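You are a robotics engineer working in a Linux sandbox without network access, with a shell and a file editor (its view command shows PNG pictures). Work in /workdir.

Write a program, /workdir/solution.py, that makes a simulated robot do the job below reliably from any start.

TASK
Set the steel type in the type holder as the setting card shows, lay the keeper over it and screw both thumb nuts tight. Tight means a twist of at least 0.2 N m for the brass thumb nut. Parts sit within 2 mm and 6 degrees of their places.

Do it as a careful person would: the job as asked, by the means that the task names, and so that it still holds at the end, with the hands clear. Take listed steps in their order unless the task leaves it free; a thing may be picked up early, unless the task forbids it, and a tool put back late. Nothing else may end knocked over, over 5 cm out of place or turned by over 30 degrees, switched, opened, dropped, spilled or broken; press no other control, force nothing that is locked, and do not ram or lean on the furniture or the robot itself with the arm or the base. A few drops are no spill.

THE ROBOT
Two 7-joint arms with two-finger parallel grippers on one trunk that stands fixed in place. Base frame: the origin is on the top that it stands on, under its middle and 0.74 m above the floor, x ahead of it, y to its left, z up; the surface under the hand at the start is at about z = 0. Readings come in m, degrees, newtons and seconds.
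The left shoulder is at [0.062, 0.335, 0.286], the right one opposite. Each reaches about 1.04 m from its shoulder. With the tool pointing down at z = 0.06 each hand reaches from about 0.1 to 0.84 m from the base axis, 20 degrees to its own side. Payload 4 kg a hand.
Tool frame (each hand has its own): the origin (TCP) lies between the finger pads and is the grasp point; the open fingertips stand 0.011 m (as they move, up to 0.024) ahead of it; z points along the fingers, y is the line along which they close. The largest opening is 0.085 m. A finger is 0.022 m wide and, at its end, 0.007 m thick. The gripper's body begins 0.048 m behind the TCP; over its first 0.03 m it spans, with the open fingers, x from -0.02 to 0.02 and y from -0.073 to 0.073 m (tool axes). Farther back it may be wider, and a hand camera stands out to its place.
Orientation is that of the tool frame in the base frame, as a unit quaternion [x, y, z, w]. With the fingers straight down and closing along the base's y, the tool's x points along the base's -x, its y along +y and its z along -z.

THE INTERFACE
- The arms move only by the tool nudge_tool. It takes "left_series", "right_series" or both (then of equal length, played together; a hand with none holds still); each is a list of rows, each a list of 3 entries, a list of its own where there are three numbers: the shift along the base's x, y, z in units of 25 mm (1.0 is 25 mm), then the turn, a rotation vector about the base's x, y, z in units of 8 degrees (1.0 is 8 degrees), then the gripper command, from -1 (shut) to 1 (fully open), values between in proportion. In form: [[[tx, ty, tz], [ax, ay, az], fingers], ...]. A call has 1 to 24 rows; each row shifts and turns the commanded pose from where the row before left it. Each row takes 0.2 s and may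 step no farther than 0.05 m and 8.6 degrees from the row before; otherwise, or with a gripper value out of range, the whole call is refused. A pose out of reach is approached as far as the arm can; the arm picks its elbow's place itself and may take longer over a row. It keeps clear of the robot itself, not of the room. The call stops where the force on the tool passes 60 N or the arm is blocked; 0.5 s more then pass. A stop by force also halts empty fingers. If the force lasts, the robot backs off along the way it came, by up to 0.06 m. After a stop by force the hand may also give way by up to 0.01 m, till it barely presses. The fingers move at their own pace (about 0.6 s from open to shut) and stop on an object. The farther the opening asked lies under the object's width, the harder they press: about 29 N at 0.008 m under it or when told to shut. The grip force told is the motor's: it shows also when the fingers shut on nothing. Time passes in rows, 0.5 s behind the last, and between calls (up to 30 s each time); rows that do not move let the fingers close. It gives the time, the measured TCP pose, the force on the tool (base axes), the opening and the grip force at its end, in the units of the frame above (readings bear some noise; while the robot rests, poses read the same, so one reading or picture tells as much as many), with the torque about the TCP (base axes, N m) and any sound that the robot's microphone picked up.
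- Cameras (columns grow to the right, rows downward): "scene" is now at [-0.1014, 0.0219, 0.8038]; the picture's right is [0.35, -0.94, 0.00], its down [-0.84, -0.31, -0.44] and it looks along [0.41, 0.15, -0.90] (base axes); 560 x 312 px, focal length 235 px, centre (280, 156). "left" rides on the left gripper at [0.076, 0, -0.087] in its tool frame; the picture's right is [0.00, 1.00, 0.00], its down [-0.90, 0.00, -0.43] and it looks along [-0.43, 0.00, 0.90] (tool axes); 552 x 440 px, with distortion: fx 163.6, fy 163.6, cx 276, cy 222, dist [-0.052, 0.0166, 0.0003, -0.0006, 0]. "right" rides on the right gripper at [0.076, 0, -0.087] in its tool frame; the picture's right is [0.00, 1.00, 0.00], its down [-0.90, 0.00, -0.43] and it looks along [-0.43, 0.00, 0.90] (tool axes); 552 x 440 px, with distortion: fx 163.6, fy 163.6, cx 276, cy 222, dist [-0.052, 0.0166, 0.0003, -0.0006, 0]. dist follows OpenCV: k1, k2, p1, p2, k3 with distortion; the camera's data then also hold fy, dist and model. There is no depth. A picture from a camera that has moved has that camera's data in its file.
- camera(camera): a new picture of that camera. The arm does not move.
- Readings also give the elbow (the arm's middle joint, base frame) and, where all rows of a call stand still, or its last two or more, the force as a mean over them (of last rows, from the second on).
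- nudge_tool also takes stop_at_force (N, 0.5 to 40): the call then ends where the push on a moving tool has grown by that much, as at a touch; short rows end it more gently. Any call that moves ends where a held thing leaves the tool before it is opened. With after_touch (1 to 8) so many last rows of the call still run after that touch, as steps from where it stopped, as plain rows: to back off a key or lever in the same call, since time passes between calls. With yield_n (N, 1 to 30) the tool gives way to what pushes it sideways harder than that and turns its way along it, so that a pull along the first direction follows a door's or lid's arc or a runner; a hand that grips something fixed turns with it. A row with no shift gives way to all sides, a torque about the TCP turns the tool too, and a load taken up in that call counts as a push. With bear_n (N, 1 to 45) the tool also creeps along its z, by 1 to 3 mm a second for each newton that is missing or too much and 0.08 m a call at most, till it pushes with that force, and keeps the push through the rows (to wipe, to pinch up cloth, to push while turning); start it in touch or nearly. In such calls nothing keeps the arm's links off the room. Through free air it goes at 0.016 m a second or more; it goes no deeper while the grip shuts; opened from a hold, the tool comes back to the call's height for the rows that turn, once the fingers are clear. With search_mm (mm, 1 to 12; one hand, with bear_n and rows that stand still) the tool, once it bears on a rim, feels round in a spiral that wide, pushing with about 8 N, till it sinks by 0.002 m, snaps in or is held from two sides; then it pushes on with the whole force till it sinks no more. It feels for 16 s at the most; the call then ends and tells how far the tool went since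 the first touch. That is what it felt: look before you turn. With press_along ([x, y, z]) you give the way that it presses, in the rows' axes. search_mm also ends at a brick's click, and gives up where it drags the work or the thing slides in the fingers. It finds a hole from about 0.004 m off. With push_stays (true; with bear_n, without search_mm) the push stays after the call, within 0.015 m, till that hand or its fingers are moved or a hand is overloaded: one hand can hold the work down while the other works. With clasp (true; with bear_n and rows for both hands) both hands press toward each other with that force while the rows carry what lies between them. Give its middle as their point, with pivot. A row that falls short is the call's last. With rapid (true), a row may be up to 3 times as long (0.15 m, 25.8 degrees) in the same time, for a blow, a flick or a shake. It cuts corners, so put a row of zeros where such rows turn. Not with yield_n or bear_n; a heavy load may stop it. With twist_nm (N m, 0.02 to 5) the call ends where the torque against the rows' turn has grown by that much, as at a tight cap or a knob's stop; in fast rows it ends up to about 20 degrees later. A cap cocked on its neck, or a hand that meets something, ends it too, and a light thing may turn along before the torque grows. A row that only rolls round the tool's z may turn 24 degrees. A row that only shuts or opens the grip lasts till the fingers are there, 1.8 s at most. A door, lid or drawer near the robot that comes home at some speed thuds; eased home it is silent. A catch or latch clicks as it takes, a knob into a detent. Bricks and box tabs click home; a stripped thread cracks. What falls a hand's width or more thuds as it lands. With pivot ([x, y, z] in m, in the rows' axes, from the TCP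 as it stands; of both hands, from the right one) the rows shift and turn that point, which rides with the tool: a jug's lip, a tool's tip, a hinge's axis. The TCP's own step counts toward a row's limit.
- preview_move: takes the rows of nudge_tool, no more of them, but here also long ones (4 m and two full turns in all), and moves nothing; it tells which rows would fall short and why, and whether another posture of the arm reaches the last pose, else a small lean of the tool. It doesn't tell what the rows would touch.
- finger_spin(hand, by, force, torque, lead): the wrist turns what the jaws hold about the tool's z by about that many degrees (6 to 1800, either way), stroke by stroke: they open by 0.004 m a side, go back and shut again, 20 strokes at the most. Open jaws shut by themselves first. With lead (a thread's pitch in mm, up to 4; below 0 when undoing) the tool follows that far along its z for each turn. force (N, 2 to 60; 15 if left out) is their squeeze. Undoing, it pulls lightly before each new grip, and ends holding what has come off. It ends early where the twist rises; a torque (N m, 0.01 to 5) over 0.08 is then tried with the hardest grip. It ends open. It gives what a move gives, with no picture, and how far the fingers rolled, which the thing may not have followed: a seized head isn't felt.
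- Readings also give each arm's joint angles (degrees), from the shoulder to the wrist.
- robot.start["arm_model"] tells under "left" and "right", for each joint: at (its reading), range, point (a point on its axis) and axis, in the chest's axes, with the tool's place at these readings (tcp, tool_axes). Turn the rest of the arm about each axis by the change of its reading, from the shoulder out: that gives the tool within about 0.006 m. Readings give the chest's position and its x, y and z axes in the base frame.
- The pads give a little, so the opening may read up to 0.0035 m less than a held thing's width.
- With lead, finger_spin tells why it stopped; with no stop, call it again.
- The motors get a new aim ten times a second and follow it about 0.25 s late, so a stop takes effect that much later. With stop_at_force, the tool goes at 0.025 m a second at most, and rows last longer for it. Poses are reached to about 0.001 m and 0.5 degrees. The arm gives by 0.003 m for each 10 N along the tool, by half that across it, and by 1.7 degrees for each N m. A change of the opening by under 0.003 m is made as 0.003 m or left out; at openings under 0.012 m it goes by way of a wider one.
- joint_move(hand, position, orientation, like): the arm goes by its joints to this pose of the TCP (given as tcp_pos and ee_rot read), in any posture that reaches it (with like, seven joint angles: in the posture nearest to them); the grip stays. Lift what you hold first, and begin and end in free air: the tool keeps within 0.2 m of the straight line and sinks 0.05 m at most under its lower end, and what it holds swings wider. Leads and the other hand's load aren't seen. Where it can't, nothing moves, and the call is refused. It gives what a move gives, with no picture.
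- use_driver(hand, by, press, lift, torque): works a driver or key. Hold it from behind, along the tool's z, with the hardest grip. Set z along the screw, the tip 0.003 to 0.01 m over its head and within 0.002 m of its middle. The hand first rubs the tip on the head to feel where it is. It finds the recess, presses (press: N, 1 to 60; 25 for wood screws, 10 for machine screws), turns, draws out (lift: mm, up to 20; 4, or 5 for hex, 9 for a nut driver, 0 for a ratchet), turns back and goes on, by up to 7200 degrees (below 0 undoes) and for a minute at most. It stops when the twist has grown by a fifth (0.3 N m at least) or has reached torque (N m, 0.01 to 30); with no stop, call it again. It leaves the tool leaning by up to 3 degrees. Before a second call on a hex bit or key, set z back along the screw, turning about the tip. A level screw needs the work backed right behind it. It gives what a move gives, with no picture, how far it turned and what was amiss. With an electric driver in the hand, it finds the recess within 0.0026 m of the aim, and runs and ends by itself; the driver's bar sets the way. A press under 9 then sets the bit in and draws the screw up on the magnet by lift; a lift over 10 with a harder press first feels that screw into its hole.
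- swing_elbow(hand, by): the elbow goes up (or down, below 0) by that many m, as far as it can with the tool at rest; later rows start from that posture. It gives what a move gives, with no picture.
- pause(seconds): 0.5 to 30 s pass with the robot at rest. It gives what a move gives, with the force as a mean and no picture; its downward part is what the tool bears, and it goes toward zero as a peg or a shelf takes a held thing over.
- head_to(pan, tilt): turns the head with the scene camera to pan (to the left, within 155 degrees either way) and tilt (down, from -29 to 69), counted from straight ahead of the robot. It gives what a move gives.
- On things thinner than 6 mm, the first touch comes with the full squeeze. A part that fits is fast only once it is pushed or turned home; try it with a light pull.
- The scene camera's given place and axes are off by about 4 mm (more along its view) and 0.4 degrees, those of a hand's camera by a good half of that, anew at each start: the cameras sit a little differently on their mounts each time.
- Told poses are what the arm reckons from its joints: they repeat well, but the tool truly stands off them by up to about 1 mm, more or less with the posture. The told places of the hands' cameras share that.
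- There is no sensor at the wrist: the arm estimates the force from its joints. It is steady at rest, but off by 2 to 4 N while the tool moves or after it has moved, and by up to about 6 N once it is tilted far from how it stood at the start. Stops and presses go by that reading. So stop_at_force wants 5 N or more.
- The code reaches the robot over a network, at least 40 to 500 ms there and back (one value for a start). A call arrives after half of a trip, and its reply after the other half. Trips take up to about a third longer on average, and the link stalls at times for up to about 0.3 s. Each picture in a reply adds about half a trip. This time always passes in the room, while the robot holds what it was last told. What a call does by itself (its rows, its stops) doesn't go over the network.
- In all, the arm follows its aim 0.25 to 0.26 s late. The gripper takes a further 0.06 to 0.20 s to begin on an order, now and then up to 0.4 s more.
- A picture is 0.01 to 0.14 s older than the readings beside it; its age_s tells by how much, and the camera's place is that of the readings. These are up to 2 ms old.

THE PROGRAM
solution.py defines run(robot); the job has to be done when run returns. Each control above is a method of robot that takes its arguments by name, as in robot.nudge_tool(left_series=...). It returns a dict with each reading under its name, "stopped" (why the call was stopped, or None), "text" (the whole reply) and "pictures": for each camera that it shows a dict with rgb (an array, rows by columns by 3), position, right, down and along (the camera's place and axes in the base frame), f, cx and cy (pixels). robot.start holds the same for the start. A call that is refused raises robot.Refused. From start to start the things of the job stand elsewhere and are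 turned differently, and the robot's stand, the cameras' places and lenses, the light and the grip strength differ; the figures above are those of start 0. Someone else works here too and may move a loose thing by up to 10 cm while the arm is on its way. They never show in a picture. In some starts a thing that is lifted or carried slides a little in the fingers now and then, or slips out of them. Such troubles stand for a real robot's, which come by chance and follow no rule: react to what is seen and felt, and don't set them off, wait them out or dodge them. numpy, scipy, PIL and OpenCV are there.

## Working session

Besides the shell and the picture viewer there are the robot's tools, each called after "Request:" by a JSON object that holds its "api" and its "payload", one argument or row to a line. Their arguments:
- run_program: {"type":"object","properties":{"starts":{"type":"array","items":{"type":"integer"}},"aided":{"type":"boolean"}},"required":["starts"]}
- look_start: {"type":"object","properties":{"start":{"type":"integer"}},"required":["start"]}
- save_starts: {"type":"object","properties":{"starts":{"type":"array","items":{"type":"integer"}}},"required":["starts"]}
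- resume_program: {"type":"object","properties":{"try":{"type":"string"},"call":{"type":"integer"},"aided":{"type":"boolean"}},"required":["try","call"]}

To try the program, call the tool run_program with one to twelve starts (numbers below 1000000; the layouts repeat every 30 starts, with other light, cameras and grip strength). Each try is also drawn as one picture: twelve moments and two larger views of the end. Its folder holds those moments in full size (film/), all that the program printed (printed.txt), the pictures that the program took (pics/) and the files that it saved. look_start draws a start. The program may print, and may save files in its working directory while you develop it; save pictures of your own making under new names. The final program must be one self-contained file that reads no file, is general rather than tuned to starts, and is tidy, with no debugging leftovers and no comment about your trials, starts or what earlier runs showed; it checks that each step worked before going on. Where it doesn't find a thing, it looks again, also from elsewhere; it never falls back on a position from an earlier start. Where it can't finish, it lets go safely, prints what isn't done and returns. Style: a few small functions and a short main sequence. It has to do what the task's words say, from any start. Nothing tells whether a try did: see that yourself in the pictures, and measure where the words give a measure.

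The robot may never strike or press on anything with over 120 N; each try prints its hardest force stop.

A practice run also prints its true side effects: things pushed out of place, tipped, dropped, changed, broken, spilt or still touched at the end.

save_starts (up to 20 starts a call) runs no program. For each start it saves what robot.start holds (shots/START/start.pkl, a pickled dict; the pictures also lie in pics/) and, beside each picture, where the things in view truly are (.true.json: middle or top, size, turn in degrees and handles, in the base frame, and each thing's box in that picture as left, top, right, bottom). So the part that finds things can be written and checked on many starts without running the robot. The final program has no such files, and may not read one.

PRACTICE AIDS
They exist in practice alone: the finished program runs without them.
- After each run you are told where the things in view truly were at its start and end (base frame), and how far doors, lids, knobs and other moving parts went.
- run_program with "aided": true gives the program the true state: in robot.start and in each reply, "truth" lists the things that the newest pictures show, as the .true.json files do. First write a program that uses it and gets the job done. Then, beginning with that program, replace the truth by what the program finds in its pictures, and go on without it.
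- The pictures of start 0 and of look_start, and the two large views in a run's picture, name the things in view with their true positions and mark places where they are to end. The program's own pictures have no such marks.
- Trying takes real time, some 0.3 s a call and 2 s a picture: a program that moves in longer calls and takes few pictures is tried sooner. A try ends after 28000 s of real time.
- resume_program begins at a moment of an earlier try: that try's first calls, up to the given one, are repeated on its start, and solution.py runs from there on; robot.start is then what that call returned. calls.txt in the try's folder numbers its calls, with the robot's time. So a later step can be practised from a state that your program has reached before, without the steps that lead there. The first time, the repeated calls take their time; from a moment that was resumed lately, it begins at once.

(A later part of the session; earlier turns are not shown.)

Request:
{"api": "run_program", "payload": {
  "starts": [100,101,102,103,104,105,106,107,108,109,110,111],
  "aided": true
}}

```text
start 100: the program ran to its end; ended at 1494 s after 838 calls; force stops 0; side effects: none; picture: runs/038_start100/film.png
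truly, at the start (base frame, m): figure seven type middle [0.198, 0.467, 0.025], turned -80.0 degrees; dash type middle [0.209, 0.404, 0.025], turned -80.0 degrees; letter k type middle [0.214, 0.372, 0.025], turned -80.0 degrees; figure two type middle [0.26, 0.462, 0.025], turned -80.0 degrees; letter p type middle [0.271, 0.399, 0.025], turned -80.0 degrees; figure three type middle [0.214, -0.113, 0.025], turned -109.0 degrees; figure five type middle [0.204, -0.143, 0.025], turned -109.0 degrees; letter l type middle [0.193, -0.173, 0.025], turned -109.0 degrees; figure seven type middle [0.276, -0.117, 0.025], turned -109.0 degrees; figure four type middle [0.255, -0.178, 0.025], turned -109.0 degrees; type keeper middle [0.338, 0.142, 0.02], turned -99.0 degrees; brass thumb nut middle [0.363, 0.311, 0.008], turned -78.0 degrees; brass thumb nut middle [0.422, -0.002, 0.008], turned -95.0 degrees; setting card middle [0.516, 0.36, 0.133], turned -93.0 degrees; type holder leaflet middle [0.582, -0.105, 0.133], turned -84.0 degrees; letter r type middle [0.225, -0.083, 0.025], turned -109.0 degrees
truly, at the end (base frame, m): figure seven type middle [0.245, 0.106, 0.027], turned -89.0 degrees; dash type middle [0.245, 0.122, 0.027], turned -89.0 degrees; letter k type middle [0.245, 0.202, 0.027], turned -90.0 degrees; figure two type middle [0.245, 0.138, 0.027], turned -90.0 degrees; letter p type middle [0.245, 0.058, 0.027], turned -90.0 degrees; figure three type middle [0.245, 0.17, 0.027], turned -91.0 degrees; figure five type middle [0.245, 0.154, 0.027], turned -91.0 degrees; letter l type middle [0.245, 0.074, 0.027], turned -90.0 degrees; figure seven type middle [0.245, 0.186, 0.027], turned -90.0 degrees; figure four type middle [0.245, 0.09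, 0.027], turned -90.0 degrees; type keeper middle [0.245, 0.13, 0.039], turned -90.0 degrees; brass thumb nut middle [0.245, 0.024, 0.049], turned -72.0 degrees; brass thumb nut middle [0.245, 0.236, 0.049], turned -30.0 degrees; outer plate middle [0.212, -0.807, 0.02], turned -90.0 degrees; push-on clip middle [0.267, -0.807, 0.019], turned -90.0 degrees; outer plate middle [0.322, -0.807, 0.02], turned -90.0 degrees

start 101: the program ran to its end; ended at 1364 s after 615 calls; force stops 0; side effects: none; picture: runs/038_start101/film.png
truly, at the start (base frame, m): figure seven type middle [0.216, 0.573, 0.025], turned -106.0 degrees; dash type middle [0.198, 0.512, 0.025], turned -106.0 degrees; letter k type middle [0.189, 0.481, 0.025], turned -106.0 degrees; figure two type middle [0.269, 0.541, 0.025], turned -106.0 degrees; letter p type middle [0.251, 0.48, 0.025], turned -106.0 degrees; figure three type middle [0.187, -0.005, 0.025], turned -108.0 degrees; figure five type middle [0.177, -0.035, 0.025], turned -108.0 degrees; letter l type middle [0.167, -0.066, 0.025], turned -108.0 degrees; figure seven type middle [0.249, -0.008, 0.025], turned -108.0 degrees; figure four type middle [0.229, -0.069, 0.025], turned -108.0 degrees; type keeper middle [0.328, 0.216, 0.02], turned -80.0 degrees; brass thumb nut middle [0.289, 0.388, 0.008], turned -56.0 degrees; brass thumb nut middle [0.325, 0.03, 0.008], turned -107.0 degrees; type holder leaflet middle [0.527, -0.122, 0.133], turned -96.0 degrees; letter f type middle [0.239, -0.039, 0.025], turned -108.0 degrees; figure one type middle [0.26, 0.51, 0.025], turned -106.0 degrees
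truly, at the end (base frame, m): figure seven type middle [0.245, 0.286, 0.027], turned -90.0 degrees; dash type middle [0.245, 0.222, 0.027], turned -90.0 degrees; letter p type middle [0.245, 0.157, 0.027], turned -90.0 degrees; letter l type middle [0.245, 0.174, 0.027], turned -90.0 degrees; figure seven type middle [0.245, 0.206, 0.027], turned -90.0 degrees; figure four type middle [0.245, 0.19, 0.027], turned -90.0 degrees; type keeper middle [0.245, 0.23, 0.039], turned -90.0 degrees; brass thumb nut middle [0.245, 0.336, 0.049], turned -132.0 degrees; brass thumb nut middle [0.245, 0.124, 0.049], turned -67.0 degrees; outer plate middle [0.212, -0.707, 0.02], turned -90.0 degrees; inner plate middle [0.212, -0.813, 0.02], turned -90.0 degrees; push-on clip middle [0.267, -0.707, 0.019], turned -90.0 degrees; inner plate middle [0.267, -0.813, 0.02], turned -90.0 degrees; plate board middle [0.295, -0.76, 0.011], turned -90.0 degrees; outer plate middle [0.322, -0.707, 0.02], turned -90.0 degrees; inner plate middle [0.322, -0.813, 0.02], turned -90.0 degrees

start 102: the program ran to its end; ended at 1264 s after 599 calls; force stops 0; side effects: none; picture: runs/038_start102/film.png
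truly, at the start (base frame, m): figure seven type middle [0.176, 0.42, 0.025], turned -55.0 degrees; dash type middle [0.212, 0.367, 0.025], turned -55.0 degrees; letter k type middle [0.231, 0.341, 0.025], turned -55.0 degrees; figure two type middle [0.234, 0.441, 0.025], turned -55.0 degrees; letter p type middle [0.271, 0.388, 0.025], turned -55.0 degrees; figure three type middle [0.158, -0.122, 0.025], turned -73.0 degrees; figure five type middle [0.167, -0.153, 0.025], turned -73.0 degrees; letter l type middle [0.176, -0.183, 0.025], turned -73.0 degrees; figure seven type middle [0.21, -0.089, 0.025], turned -73.0 degrees; figure four type middle [0.229, -0.151, 0.025], turned -73.0 degrees; type keeper middle [0.395, 0.151, 0.02], turned -103.0 degrees; brass thumb nut middle [0.305, 0.199, 0.008], turned -79.0 degrees; brass thumb nut middle [0.289, -0.115, 0.008], turned -89.0 degrees; setting card middle [0.592, 0.328, 0.133], turned -89.0 degrees; figure one type middle [0.253, 0.415, 0.025], turned -55.0 degrees; keeper rest middle [0.395, 0.151, 0.009], turned -103.0 degrees
truly, at the end (base frame, m): figure seven type middle [0.245, 0.106, 0.027], turned -90.0 degrees; dash type middle [0.245, 0.122, 0.027], turned -90.0 degrees; letter k type middle [0.244, 0.202, 0.027], turned -90.0 degrees; figure two type middle [0.245, 0.138, 0.027], turned -90.0 degrees; letter p type middle [0.245, 0.058, 0.027], turned -90.0 degrees; figure three type middle [0.245, 0.17, 0.027], turned -90.0 degrees; figure five type middle [0.245, 0.154, 0.027], turned -90.0 degrees; letter l type middle [0.245, 0.074, 0.027], turned -90.0 degrees; figure seven type middle [0.245, 0.186, 0.027], turned -90.0 degrees; figure four type middle [0.245, 0.09, 0.027],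 turned -90.0 degrees; type keeper middle [0.244, 0.13, 0.039], turned -90.0 degrees; brass thumb nut middle [0.245, 0.236, 0.049], turned 82.0 degrees; brass thumb nut middle [0.245, 0.024, 0.049], turned -85.0 degrees; outer plate middle [0.212, -0.807, 0.02], turned -90.0 degrees; push-on clip middle [0.267, -0.807, 0.019], turned -90.0 degrees; outer plate middle [0.322, -0.807, 0.02], turned -90.0 degrees

start 103: the program ran to its end; ended at 1418 s after 740 calls; force stops 0; side effects: none; picture: runs/038_start103/film.png
truly, at the start (base frame, m): figure seven type middle [0.252, 0.161, 0.025], turned -89.0 degrees; dash type middle [0.253, 0.097, 0.025], turned -89.0 degrees; letter k type middle [0.253, 0.065, 0.025], turned -89.0 degrees; figure two type middle [0.312, 0.146, 0.025], turned -89.0 degrees; letter p type middle [0.313, 0.082, 0.025], turned -89.0 degrees; figure three type middle [0.241, -0.39, 0.025], turned -92.0 degrees; figure five type middle [0.24, -0.422, 0.025], turned -92.0 degrees; letter l type middle [0.239, -0.454, 0.025], turned -92.0 degrees; figure seven type middle [0.302, -0.377, 0.025], turned -92.0 degrees; figure four type middle [0.3, -0.441, 0.025], turned -92.0 degrees; type keeper middle [0.364, -0.19, 0.02], turned -113.0 degrees; brass thumb nut middle [0.334, -0.031, 0.008], turned -107.0 degrees; brass thumb nut middle [0.363, -0.377, 0.008], turned -98.0 degrees; setting card middle [0.56, -0.035, 0.133], turned -90.0 degrees; figure one type middle [0.313, 0.114, 0.025], turned -89.0 degrees; type holder leaflet middle [0.508, -0.555, 0.133], turned -86.0 degrees
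truly, at the end (base frame, m): figure seven type middle [0.245, -0.192, 0.027], turned -89.0 degrees; dash type middle [0.245, -0.176, 0.027], turned -90.0 degrees; letter k type middle [0.245, -0.096, 0.027], turned -90.0 degrees; figure two type middle [0.245, -0.16, 0.027], turned -90.0 degrees; letter p type middle [0.245, -0.24, 0.027], turned -90.0 degrees; figure three type middle [0.245, -0.128, 0.027], turned -90.0 degrees; figure five type middle [0.245, -0.144, 0.027], turned -90.0 degrees; letter l type middle [0.245, -0.224, 0.027], turned -91.0 degrees; figure seven type middle [0.245, -0.112, 0.027], turned -90.0 degrees; figure four type middle [0.245, -0.208, 0.027], turned -90.0 degrees; type keeper middle [0.245, -0.168, 0.039], turned -90.0 degrees; brass thumb nut middle [0.245, -0.274, 0.049], turned -45.0 degrees; brass thumb nut middle [0.244, -0.062, 0.049], turned 75.0 degrees; type holder leaflet middle [0.508, -0.555, 0.133], turned -86.0 degrees

start 104: the program ran to its end; ended at 2032 s after 1039 calls; force stops 0; side effects: none; picture: runs/038_start104/film.png
truly, at the start (base frame, m): figure seven type middle [0.256, 0.44, 0.025], turned -118.0 degrees; dash type middle [0.225, 0.384, 0.025], turned -118.0 degrees; letter k type middle [0.21, 0.356, 0.025], turned -118.0 degrees; figure two type middle [0.301, 0.398, 0.025], turned -118.0 degrees; letter p type middle [0.271, 0.342, 0.025], turned -118.0 degrees; figure three type middle [0.134, -0.115, 0.025], turned -70.0 degrees; figure five type middle [0.145, -0.145, 0.025], turned -70.0 degrees; letter l type middle [0.156, -0.175, 0.025], turned -70.0 degrees; figure seven type middle [0.185, -0.08, 0.025], turned -70.0 degrees; figure four type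 middle [0.207, -0.14, 0.025], turned -70.0 degrees; type keeper middle [0.39, 0.155, 0.02], turned -111.0 degrees; brass thumb nut middle [0.39, 0.341, 0.008], turned -70.0 degrees; brass thumb nut middle [0.363, -0.06, 0.008], turned -85.0 degrees; setting card middle [0.578, 0.329, 0.133], turned -86.0 degrees; keeper rest middle [0.39, 0.155, 0.009], turned -111.0 degrees; type holder middle [0.245, 0.13, 0.027], turned -90.0 degrees
truly, at the end (base frame, m): figure seven type middle [0.245, 0.186, 0.027], turned -90.0 degrees; dash type middle [0.245, 0.122, 0.027], turned -90.0 degrees; letter k type middle [0.245, 0.202, 0.027], turned -90.0 degrees; figure two type middle [0.245, 0.138, 0.027], turned -90.0 degrees; letter p type middle [0.245, 0.058, 0.027], turned -90.0 degrees; figure three type middle [0.245, 0.17, 0.027], turned -91.0 degrees; figure five type middle [0.245, 0.155, 0.027], turned -90.0 degrees; letter l type middle [0.245, 0.074, 0.027], turned -90.0 degrees; figure seven type middle [0.245, 0.106, 0.027], turned -90.0 degrees; figure four type middle [0.245, 0.09, 0.027], turned -90.0 degrees; type keeper middle [0.245, 0.131, 0.039], turned -90.0 degrees; brass thumb nut middle [0.245, 0.024, 0.049], turned -24.0 degrees; brass thumb nut middle [0.245, 0.236, 0.049], turned -46.0 degrees; outer plate middle [0.212, -0.807, 0.02], turned -90.0 degrees; push-on clip middle [0.267, -0.807, 0.019], turned -90.0 degrees; outer plate middle [0.322, -0.807, 0.02], turned -90.0 degrees

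start 105: the program ran to its end; ended at 483 s after 426 calls; force stops 0; side effects: ty right7 is still touched; picture: runs/038_start105/film.png
truly, at the start (base frame, m): figure seven type middle [0.186, 0.412, 0.025], turned -104.0 degrees; dash type middle [0.171, 0.35, 0.025], turned -104.0 degrees; letter k type middle [0.163, 0.319, 0.025], turned -104.0 degrees; figure two type middle [0.24, 0.382, 0.025], turned -104.0 degrees; letter p type middle [0.225, 0.32, 0.025], turned -104.0 degrees; figure three type middle [0.118, -0.142, 0.025], turned -81.0 degrees; figure five type middle [0.123, -0.174, 0.025], turned -81.0 degrees; letter l type middle [0.128, -0.205, 0.025], turned -81.0 degrees; figure seven type middle [0.174, -0.116, 0.025], turned -81.0 degrees; figure four type middle [0.185, -0.18, 0.025], turned -81.0 degrees; type keeper middle [0.276, 0.125, 0.02], turned -86.0 degrees; brass thumb nut middle [0.325, 0.357, 0.008], turned -116.0 degrees; brass thumb nut middle [0.334, -0.082, 0.008], turned -125.0 degrees; setting card middle [0.486, 0.325, 0.133], turned -86.0 degrees; type holder leaflet middle [0.528, -0.124, 0.133], turned -86.0 degrees; figure one type middle [0.233, 0.351, 0.025], turned -104.0 degrees
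truly, at the end (base frame, m): letter k type middle [0.195, 0.202, 0.027], turned -90.0 degrees; figure two type middle [0.195, 0.138, 0.027], turned -90.0 degrees; figure three type middle [0.195, 0.17, 0.027], turned -89.0 degrees; figure five type middle [0.195, 0.154, 0.027], turned -90.0 degrees; letter l type middle [0.128, -0.205, 0.025], turned -81.0 degrees; figure seven type middle [0.195, 0.186, 0.027], turned -90.0 degrees; figure four type middle [0.187, 0.093, 0.116], turned -89.0 degrees; type keeper middle [0.276, 0.125, 0.02], turned -86.0 degrees; brass thumb nut middle [0.325, 0.357, 0.008], turned -116.0 degrees; brass thumb nut middle [0.334, -0.082, 0.008], turned -125.0 degrees; type holder middle [0.195, 0.13, 0.027], turned -90.0 degrees; keeper rest middle [0.276, 0.125, 0.009], turned -86.0 degrees; letter r type middle [0.113, -0.11, 0.025], turned -81.0 degrees; letter f type middle [0.18, -0.148, 0.025], turned -81.0 degrees; type block middle [0.15, -0.153, 0.008], turned -81.0 degrees; figure one type middle [0.233, 0.35, 0.025], turned -104.0 degrees
Stopped: there is no free spot for the type. Not done: setting the type, laying the keeper, screwing the thumb nuts tight.
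The hand could not be withdrawn: there is no free spot for the type.

start 106: the program ran to its end; ended at 1275 s after 609 calls; force stops 0; side effects: none; picture: runs/038_start106/film.png
truly, at the start (base frame, m): figure seven type middle [0.214, 0.451, 0.025], turned -60.0 degrees; dash type middle [0.247, 0.395, 0.025], turned -60.0 degrees; letter k type middle [0.263, 0.368, 0.025], turned -60.0 degrees; figure two type middle [0.274, 0.467, 0.025], turned -60.0 degrees; letter p type middle [0.306, 0.412, 0.025], turned -60.0 degrees; figure three type middle [0.148, -0.091, 0.025], turned -115.0 degrees; figure five type middle [0.134, -0.12, 0.025], turned -115.0 degrees; letter l type middle [0.12, -0.149, 0.025], turned -115.0 degrees; figure seven type middle [0.209, -0.102, 0.025], turned -115.0 degrees; figure four type middle [0.182, -0.16, 0.025], turned -115.0 degrees; type keeper middle [0.342, 0.117, 0.02], turned -103.0 degrees; brass thumb nut middle [0.332, 0.279, 0.008], turned -62.0 degrees; brass thumb nut middle [0.319, -0.073, 0.008], turned -108.0 degrees; setting card middle [0.509, 0.352, 0.133], turned -90.0 degrees; figure one type middle [0.29, 0.44, 0.025], turned -60.0 degrees; type holder leaflet middle [0.537, -0.097, 0.133], turned -82.0 degrees
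truly, at the end (base frame, m): figure seven type middle [0.245, 0.186, 0.027], turned -90.0 degrees; dash type middle [0.245, 0.122, 0.027], turned -90.0 degrees; letter k type middle [0.245, 0.202, 0.027], turned -90.0 degrees; figure two type middle [0.245, 0.138, 0.027], turned -90.0 degrees; letter p type middle [0.245, 0.058, 0.027], turned -90.0 degrees; figure three type middle [0.245, 0.17, 0.027], turned -90.0 degrees; figure five type middle [0.245, 0.154, 0.027], turned -90.0 degrees; letter l type middle [0.245, 0.074, 0.027], turned -91.0 degrees; figure seven type middle [0.245, 0.106, 0.027], turned -90.0 degrees; figure four type middle [0.245, 0.09, 0.027], turned -91.0 degrees; type keeper middle [0.245, 0.13, 0.039], turned -90.0 degrees; brass thumb nut middle [0.245, 0.236, 0.049], turned -2.0 degrees; brass thumb nut middle [0.245, 0.024, 0.049], turned 35.0 degrees; outer plate middle [0.212, -0.807, 0.02], turned -90.0 degrees; push-on clip middle [0.267, -0.807, 0.019], turned -90.0 degrees; outer plate middle [0.322, -0.807, 0.02], turned -90.0 degrees

start 107: the program ran to its end; ended at 1300 s after 704 calls; force stops 0; side effects: none; picture: runs/038_start107/film.png
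truly, at the start (base frame, m): figure seven type middle [0.209, 0.399, 0.025], turned -76.0 degrees; dash type middle [0.225, 0.337, 0.025], turned -76.0 degrees; letter k type middle [0.233, 0.306, 0.025], turned -76.0 degrees; figure two type middle [0.271, 0.398, 0.025], turned -76.0 degrees; letter p type middle [0.287, 0.336, 0.025], turned -76.0 degrees; figure three type middle [0.171, -0.122, 0.025], turned -103.0 degrees; figure five type middle [0.164, -0.153, 0.025], turned -103.0 degrees; letter l type middle [0.157, -0.184, 0.025], turned -103.0 degrees; figure seven type middle [0.233, -0.12, 0.025], turned -103.0 degrees; figure four type middle [0.219, -0.182, 0.025], turned -103.0 degrees; type keeper middle [0.342, 0.126, 0.02], turned -102.0 degrees; brass thumb nut middle [0.413, 0.332, 0.008], turned -87.0 degrees; brass thumb nut middle [0.33, -0.055, 0.008], turned -106.0 degrees; setting card middle [0.568, 0.324, 0.133], turned -84.0 degrees; keeper rest middle [0.342, 0.126, 0.009], turned -102.0 degrees; type holder leaflet middle [0.54, -0.203, 0.133], turned -81.0 degrees
truly, at the end (base frame, m): figure seven type middle [0.243, 0.106, 0.027], turned -91.0 degrees; dash type middle [0.243, 0.122, 0.027], turned -91.0 degrees; letter k type middle [0.245, 0.202, 0.027], turned -91.0 degrees; figure two type middle [0.243, 0.138, 0.027], turned -90.0 degrees; letter p type middle [0.242, 0.058, 0.027], turned -91.0 degrees; figure three type middle [0.244, 0.17, 0.027], turned -91.0 degrees; figure five type middle [0.244, 0.154, 0.027], turned -91.0 degrees; letter l type middle [0.242, 0.074, 0.027], turned -91.0 degrees; figure seven type middle [0.245, 0.186, 0.027], turned -91.0 degrees; figure four type middle [0.243, 0.09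, 0.027], turned -91.0 degrees; type keeper middle [0.243, 0.13, 0.039], turned -91.0 degrees; brass thumb nut middle [0.241, 0.024, 0.049], turned -91.0 degrees; brass thumb nut middle [0.245, 0.236, 0.049], turned -52.0 degrees; outer plate middle [0.212, -0.807, 0.02], turned -90.0 degrees; push-on clip middle [0.267, -0.807, 0.019], turned -90.0 degrees; outer plate middle [0.322, -0.807, 0.02], turned -90.0 degrees

start 108: the program ran to its end; ended at 1192 s after 626 calls; force stops 0; side effects: none; picture: runs/038_start108/film.png
truly, at the start (base frame, m): figure seven type middle [0.177, 0.516, 0.025], turned -96.0 degrees; dash type middle [0.17, 0.452, 0.025], turned -96.0 degrees; letter k type middle [0.167, 0.421, 0.025], turned -96.0 degrees; figure two type middle [0.235, 0.494, 0.025], turned -96.0 degrees; letter p type middle [0.228, 0.43, 0.025], turned -96.0 degrees; figure three type middle [0.199, -0.025, 0.025], turned -92.0 degrees; figure five type middle [0.198, -0.057, 0.025], turned -92.0 degrees; letter l type middle [0.197, -0.089, 0.025], turned -92.0 degrees; figure seven type middle [0.259, -0.011, 0.025], turned -92.0 degrees; figure four type middle [0.258, -0.075, 0.025], turned -92.0 degrees; type keeper middle [0.365, 0.208, 0.02], turned -100.0 degrees; brass thumb nut middle [0.373, 0.453, 0.008], turned -117.0 degrees; brass thumb nut middle [0.278, 0.068, 0.008], turned -80.0 degrees; letter f type middle [0.259, -0.043, 0.025], turned -92.0 degrees; type holder leaflet middle [0.539, -0.147, 0.133], turned -91.0 degrees; letter r type middle [0.2, 0.007, 0.025], turned -92.0 degrees
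truly, at the end (base frame, m): figure seven type middle [0.246, 0.206, 0.027], turned -90.0 degrees; dash type middle [0.245, 0.222, 0.027], turned -90.0 degrees; figure two type middle [0.245, 0.238, 0.027], turned -90.0 degrees; letter p type middle [0.245, 0.158, 0.027], turned -90.0 degrees; figure five type middle [0.246, 0.254, 0.027], turned -90.0 degrees; letter l type middle [0.245, 0.174, 0.027], turned -90.0 degrees; figure four type middle [0.246, 0.19, 0.027], turned -90.0 degrees; type keeper middle [0.246, 0.23, 0.039], turned -90.0 degrees; brass thumb nut middle [0.245, 0.124, 0.049], turned -178.0 degrees; brass thumb nut middle [0.246, 0.336, 0.049], turned -2.0 degrees; outer plate middle [0.212, -0.707, 0.02], turned -90.0 degrees; inner plate middle [0.212, -0.813, 0.02], turned -90.0 degrees; push-on clip middle [0.267, -0.707, 0.019], turned -90.0 degrees; inner plate middle [0.267, -0.813, 0.02], turned -90.0 degrees; plate board middle [0.295, -0.76, 0.011], turned -90.0 degrees; outer plate middle [0.322, -0.707, 0.02], turned -90.0 degrees

start 109: the program ran to its end; ended at 1200 s after 605 calls; force stops 0; side effects: none; picture: runs/038_start109/film.png
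truly, at the start (base frame, m): figure seven type middle [0.237, 0.441, 0.025], turned -102.0 degrees; dash type middle [0.224, 0.379, 0.025], turned -102.0 degrees; letter k type middle [0.217, 0.347, 0.025], turned -102.0 degrees; figure two type middle [0.293, 0.413, 0.025], turned -102.0 degrees; letter p type middle [0.279, 0.35, 0.025], turned -102.0 degrees; figure three type middle [0.142, -0.085, 0.025], turned -126.0 degrees; figure five type middle [0.124, -0.11, 0.025], turned -126.0 degrees; letter l type middle [0.105, -0.136, 0.025], turned -126.0 degrees; figure seven type middle [0.2, -0.107, 0.025], turned -126.0 degrees; figure four type middle [0.162, -0.159, 0.025], turned -126.0 degrees; type keeper middle [0.353, 0.117, 0.02], turned -91.0 degrees; brass thumb nut middle [0.382, 0.316, 0.008], turned -77.0 degrees; brass thumb nut middle [0.348, -0.054, 0.008], turned -114.0 degrees; keeper rest middle [0.353, 0.117, 0.009], turned -91.0 degrees; type holder middle [0.245, 0.13, 0.027], turned -90.0 degrees; letter r type middle [0.161, -0.059, 0.025], turned -126.0 degrees
truly, at the end (base frame, m): figure seven type middle [0.244, 0.186, 0.027], turned -91.0 degrees; dash type middle [0.244, 0.122, 0.027], turned -90.0 degrees; letter k type middle [0.244, 0.202, 0.027], turned -90.0 degrees; figure two type middle [0.244, 0.138, 0.027], turned -90.0 degrees; letter p type middle [0.243, 0.058, 0.027], turned -90.0 degrees; figure three type middle [0.244, 0.17, 0.027], turned -90.0 degrees; figure five type middle [0.244, 0.154, 0.027], turned -90.0 degrees; letter l type middle [0.244, 0.074, 0.027], turned -90.0 degrees; figure seven type middle [0.244, 0.106, 0.027], turned -90.0 degrees; figure four type middle [0.244, 0.09, 0.027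], turned -90.0 degrees; type keeper middle [0.244, 0.131, 0.039], turned -90.0 degrees; brass thumb nut middle [0.243, 0.024, 0.049], turned -77.0 degrees; brass thumb nut middle [0.244, 0.236, 0.049], turned -72.0 degrees; outer plate middle [0.212, -0.807, 0.02], turned -90.0 degrees; push-on clip middle [0.267, -0.807, 0.019], turned -90.0 degrees; outer plate middle [0.322, -0.807, 0.02], turned -90.0 degrees

start 110: the program ran to its end; ended at 1813 s after 939 calls; force stops 0; side effects: none; picture: runs/038_start110/film.png
truly, at the start (base frame, m): figure seven type middle [0.183, 0.452, 0.025], turned -69.0 degrees; dash type middle [0.206, 0.392, 0.025], turned -69.0 degrees; letter k type middle [0.217, 0.362, 0.025], turned -69.0 degrees; figure two type middle [0.245, 0.458, 0.025], turned -69.0 degrees; letter p type middle [0.267, 0.398, 0.025], turned -69.0 degrees; figure three type middle [0.193, -0.091, 0.025], turned -73.0 degrees; figure five type middle [0.202, -0.122, 0.025], turned -73.0 degrees; letter l type middle [0.211, -0.153, 0.025], turned -73.0 degrees; figure seven type middle [0.246, -0.059, 0.025], turned -73.0 degrees; figure four type middle [0.264, -0.12, 0.025], turned -73.0 degrees; type keeper middle [0.401, 0.176, 0.02], turned -90.0 degrees; brass thumb nut middle [0.358, 0.381, 0.008], turned -106.0 degrees; brass thumb nut middle [0.356, -0.059, 0.008], turned -81.0 degrees; setting card middle [0.565, 0.298, 0.133], turned -95.0 degrees; keeper rest middle [0.401, 0.176, 0.009], turned -90.0 degrees; type holder middle [0.295, 0.18, 0.027], turned -90.0 degrees
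truly, at the end (base frame, m): figure seven type middle [0.294, 0.231, 0.027], turned -90.0 degrees; dash type middle [0.293, 0.167, 0.027], turned -91.0 degrees; figure two type middle [0.293, 0.183, 0.027], turned -90.0 degrees; letter p type middle [0.293, 0.103, 0.027], turned -90.0 degrees; figure three type middle [0.294, 0.215, 0.027], turned -90.0 degrees; figure five type middle [0.294, 0.199, 0.027], turned -90.0 degrees; letter l type middle [0.293, 0.119, 0.027], turned -90.0 degrees; figure seven type middle [0.293, 0.151, 0.027], turned -90.0 degrees; figure four type middle [0.293, 0.135, 0.027], turned -90.0 degrees; type keeper middle [0.293, 0.175, 0.039], turned -91.0 degrees; brass thumb nut middle [0.293, 0.069, 0.049], turned -3.0 degrees; brass thumb nut middle [0.294, 0.281, 0.049], turned -57.0 degrees; outer plate middle [0.262, -0.757, 0.02], turned -90.0 degrees; push-on clip middle [0.317, -0.757, 0.019], turned -90.0 degrees; inner plate middle [0.262, -0.863, 0.02], turned -90.0 degrees; inner plate middle [0.317, -0.863, 0.02], turned -90.0 degrees

start 111: the program ran to its end; ended at 1268 s after 587 calls; force stops 0; side effects: none; picture: runs/038_start111/film.png
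truly, at the start (base frame, m): figure seven type middle [0.126, 0.556, 0.025], turned -79.0 degrees; dash type middle [0.139, 0.493, 0.025], turned -79.0 degrees; letter k type middle [0.145, 0.461, 0.025], turned -79.0 degrees; figure two type middle [0.188, 0.551, 0.025], turned -79.0 degrees; letter p type middle [0.2, 0.488, 0.025], turned -79.0 degrees; figure three type middle [0.181, -0.038, 0.025], turned -63.0 degrees; figure five type middle [0.196, -0.067, 0.025], turned -63.0 degrees; letter l type middle [0.211, -0.095, 0.025], turned -63.0 degrees; figure seven type middle [0.227, 0.004, 0.025], turned -63.0 degrees; figure four type middle [0.256, -0.053, 0.025], turned -63.0 degrees; type keeper middle [0.349, 0.202, 0.02], turned -107.0 degrees; brass thumb nut middle [0.296, 0.456, 0.008], turned -101.0 degrees; brass thumb nut middle [0.449, 0.119, 0.008], turned -72.0 degrees; setting card middle [0.522, 0.413, 0.133], turned -92.0 degrees; type holder leaflet middle [0.527, -0.159, 0.133], turned -95.0 degrees; letter f type middle [0.242, -0.025, 0.025], turned -63.0 degrees
truly, at the end (base frame, m): dash type middle [0.245, 0.222, 0.027], turned -90.0 degrees; figure two type middle [0.245, 0.238, 0.027], turned -90.0 degrees; letter p type middle [0.244, 0.158, 0.027], turned -90.0 degrees; figure five type middle [0.245, 0.254, 0.027], turned -90.0 degrees; letter l type middle [0.244, 0.174, 0.027], turned -89.0 degrees; figure seven type middle [0.245, 0.206, 0.027], turned -91.0 degrees; figure four type middle [0.244, 0.19, 0.027], turned -91.0 degrees; type keeper middle [0.245, 0.229, 0.039], turned -90.0 degrees; brass thumb nut middle [0.244, 0.124, 0.049], turned -176.0 degrees; brass thumb nut middle [0.245, 0.336, 0.049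], turned -30.0 degrees; outer plate middle [0.212, -0.707, 0.02], turned -90.0 degrees; inner plate middle [0.212, -0.813, 0.02], turned -90.0 degrees; push-on clip middle [0.267, -0.707, 0.019], turned -90.0 degrees; inner plate middle [0.267, -0.813, 0.02], turned -90.0 degrees; plate board middle [0.295, -0.76, 0.011], turned -90.0 degrees; outer plate middle [0.322, -0.707, 0.02], turned -90.0 degrees
```

```bash
cd /workdir; grep -nE "TROUBLE|SHORT|LOOKED|put down|STOP|preview" runs/038_start105/log.txt | cut -c1-420 | head -30; grep -n "== call" runs/038_start105/log.txt | tail -2 | cut -c1-330; for s in 100 101 102 103 104 106 107 108 109 110 111; do echo $s $(grep -E "TROUBLE" runs/038_start$s/log.txt | sed 's/.*TROUBLE//' | cut -c1-60 | tr '\n' ';'); done
```

```text
22:[112s 111]     preview: right hand would fall short: row 11, 12 (row 11: the arm would meet the robot's body; short by 0.054 m and 1.0 degrees; another posture of the arm reaches the last pose)
33:[143s 156]     # 99 nudge_tool STOP stopped in row 7 (right hand): the force on the tool changed by as much as was asked; the commanded pose now l
34:[144s 158]     # 100 nudge_tool STOP stopped in row 4 (right hand): the force on the tool changed by as much as was asked; the commanded pose now l
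36:[148s 164]     # 101 nudge_tool STOP stopped in row 2 (right hand): it sank and bears again, or is held from two sides; the commanded pose is now t
63:[221s 250]     preview: right hand would fall short: row 4, 5, 6, 7 (row 4: the arm would meet the robot's body; short by 0.042 m and 3.0 degrees; another posture of the arm reaches the last pose)
64:[221s 251]     preview: right hand would fall short: row 7, 8, 9 (row 7: the arm would meet the other arm; short by 0.01 m and 3.0 degrees; another posture of the arm reaches the last pose)
138:[453s 513]     SHORT left steer hover rows 2 pose [ 0.19  0.08  0.08 91.34 -9.  ] q [ 45.2  28.2 -28.2 127.3  26.   39.1  -4.8] elbow [0.2  0.2  0.66] []
139:[453s 513] TROUBLE the left arm does not get through call 402
140:[456s 518] TROUBLE there is no free spot for the type call 404
141:[458s 520] TROUBLE there is no free spot for the type call 406
142:[461s 522] TROUBLE there is no free spot for the type call 408
143:[463s 525] TROUBLE there is no free spot for the type call 410
144:[466s 527] TROUBLE there is no free spot for the type call 412
145:[468s 530] TROUBLE there is no free spot for the type call 414
146:[470s 533] TROUBLE there is no free spot for the type call 416
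147:[473s 537] TROUBLE there is no free spot for the type call 418
148:[475s 540] TROUBLE there is no free spot for the type call 420
149:[478s 543] TROUBLE there is no free spot for the type call 422
150:[480s 546] TROUBLE there is no free spot for the type call 424
151:[483s 548] TROUBLE there is no free spot for the type call 426
116:[396s 442] == call 343 type ('left', 'pick', array([ 0.12, -0.18,  0.05, 99.45, -8.  ]), 'place', array([ 0.19,  0.15,  0.05, 89.93, -8.  ]), 'goal', [193.1, 154.1, 8.1], 'cost', 18, 'of', 27, 'q', [69, 47, -26, 79, 20, 67, -17])
128:[430s 482] == call 378 type ('left', 'pick', array([ 0.18, -0.18,  0.05, 99.45,  0.  ]), 'place', array([ 0.19,  0.09,  0.05, 89.92, -0.  ]), 'goal', [193.2, 90.4, 8.1], 'cost', 8, 'of', 49, 'q', [62, 43, -25, 85, 21, 56, -12])
100 a part slipped out of the fingers call 353;
101
102
103 a part slipped out of the fingers call 142; a part slipped out of the fingers call 325; a part slipped out of the fingers call 600;
104 a part slipped out of the fingers call 151; a part slipped out of the fingers call 680; the fingers did not close on the nut call 781;
106
107 the nut is no longer where it was call 557;
108
109
110 a part slipped out of the fingers call 78; a part slipped out of the fingers call 305; a thumb nut does not come tight call 755;
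111
```

```bash
cd /workdir && sed -n 128,139p runs/038_start105/log.txt | cut -c1-260; grep -nE "^ *(39[6-9]|40[0-4])\b" runs/038_start105/calls.txt | cut -c1-420; grep -E "TROUBLE|spin|wrung|tighten|STOP|LOOKED" runs/038_start110/log.txt | sed -n '/spin/,$p' | cut -c1-210
```

```text
[430s 482] == call 378 type ('left', 'pick', array([ 0.18, -0.18,  0.05, 99.45,  0.  ]), 'place', array([ 0.19,  0.09,  0.05, 89.92, -0.  ]), 'goal', [193.2, 90.4, 8.1], 'cost', 8, 'of', 49, 'q', [62, 43, -25, 85, 21, 56, -12])
[432s 485]      glyph confirm 0.97 [1.0, -0.8] 
[432s 485]   confirm ([-0.6, -1.1, 0.0], 'figure four type err [-1.3, -0.3, -0.0] yaw 0.5 tilt 0') shot 49
[437s 490]   picked w 0.017
[447s 505]      align take_aim 0.97 [0.2, -0.1, -0.2] [ 0.    0.   -0.01]
[447s 505]      glyph see_held_type 0.97 [-1.2, -2.2] 
[447s 505]      foot 0.76 [0.0, -2.6, -5.6]
[447s 505]      glyph see_held_type 0.97 [-0.8, -2.6] 
[447s 505]      foot 0.8 [0.0, 7.6, -7.4]
[447s 505]   aim shot 51 change [4.4, -6.9, -0.8] [14.17  9.17  0.  ] | held figure four type err [2.2, -2.0, -1.3] yaw -1.0 tilt 30 | base type holder err [-1.9, 0.2] yaw -0.1 tilt 0 z -0.1
[453s 513]     SHORT left steer hover rows 2 pose [ 0.19  0.08  0.08 91.34 -9.  ] q [ 45.2  28.2 -28.2 127.3  26.   39.1  -4.8] elbow [0.2  0.2  0.66] []
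[453s 513] TROUBLE the left arm does not get through call 402
396:396 446.7 s pause
397:397 446.8 s camera
398:398 446.9 s preview_move
399:399 448.7 s nudge_tool
400:400 449.9 s nudge_tool
401:401 450.9 s nudge_tool
402:402 452.9 s pause
403:403 454.5 s pause
404:404 455.8 s nudge_tool
[1058s 1067]     # 702 spin [293.7, 282.1, 72.8] 0.0413 ['fingers rolled: 980.0']
[1130s 1149]     # 703 spin [294.0, 281.8, 69.2] 0.0413 ['fingers rolled: 900.0']
[1169s 1195]     # 704 finger_spin STOP the twist at the wrist rose to the torque asked for
[1169s 1195]     # 704 spin [294.3, 282.3, 67.7] 0.0417 ['fingers rolled: 296.0', 'stopped: the twist at the wrist rose to the torque asked for']
[1193s 1220]   wrung
[1205s 1235]     # 714 finger_spin STOP the twist at the wrist rose to the torque asked for
[1205s 1235]     # 714 spin [297.5, 280.1, 71.3] 0.0413 ['fingers rolled: 1.0', 'stopped: the twist at the wrist rose to the torque asked for']
[1205s 1235]   tighten True 71.3
[1257s 1277]     # 751 nudge_tool STOP stopped in row 4 (left hand): the force on the tool changed by as much as was asked; the commanded pose now li
[1258s 1279]     # 752 nudge_tool STOP stopped in row 3 (left hand): the force on the tool changed by as much as was asked; the commanded pose now li
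[1270s 1299]     # 753 nudge_tool STOP stopped in row 2 (left hand): it sank and bears again, or is held from two sides; the commanded pose is now th
[1308s 1338]     # 754 finger_spin STOP the grip shut on nothing
[1308s 1338]     # 754 spin [299.8, 81.8, 80.2] 0.0 ['fingers rolled: 490.0']
[1308s 1338]   tighten False 80.2
[1310s 1340]     # 755 finger_spin STOP the jaws are shut, and hold nothing
[1310s 1340]     # 755 spin [299.8, 81.8, 80.1] 0.0 ['fingers rolled: 0.0']
[1310s 1340] TROUBLE a thumb nut does not come tight call 755
[1450s 1460] LOOKED FOR nut [327.3, 69.3, 11.4] tilt 58.1 brass thumb nut err [0.1, 0.3, 2.7] yaw -132.1 tilt 60
[1498s 1506]     # 856 nudge_tool STOP stopped in row 6 (right hand): the force on the tool changed by as much as was asked; the commanded pose now l
[1499s 1508]     # 857 nudge_tool STOP stopped in row 4 (right hand): the force on the tool changed by as much as was asked; the commanded pose now l
[1542s 1547] LOOKED FOR nut [189.4, 260.5, 0.0] tilt 0.0 brass thumb nut err [0.4, 1.5, 0.0] yaw 100.2 tilt 0
[1585s 1581]     # 918 nudge_tool STOP stopped in row 5 (right hand): the force on the tool changed by as much as was asked; the commanded pose now l
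[1587s 1583]     # 919 nudge_tool STOP stopped in row 3 (right hand): the force on the tool changed by as much as was asked; the commanded pose now l
[1652s 1658]     # 920 spin [295.1, 70.3, 74.3] 0.0413 ['fingers rolled: 1020.0']
[1724s 1739]     # 921 spin [295.5, 70.1, 72.4] 0.0413 ['fingers rolled: 900.0']
[1764s 1787]     # 922 finger_spin STOP the twist at the wrist rose to the torque asked for
[1764s 1787]     # 922 spin [295.6, 69.8, 71.4] 0.0417 ['fingers rolled: 286.0', 'stopped: the twist at the wrist rose to the torque asked for']
[1789s 1814]   wrung
[1800s 1827]     # 933 finger_spin STOP the twist at the wrist rose to the torque asked for
[1800s 1827]     # 933 spin [292.1, 70.1, 67.5] 0.0413 ['fingers rolled: 2.0', 'stopped: the twist at the wrist rose to the torque asked for']
[1800s 1827]   tighten True 67.5
```

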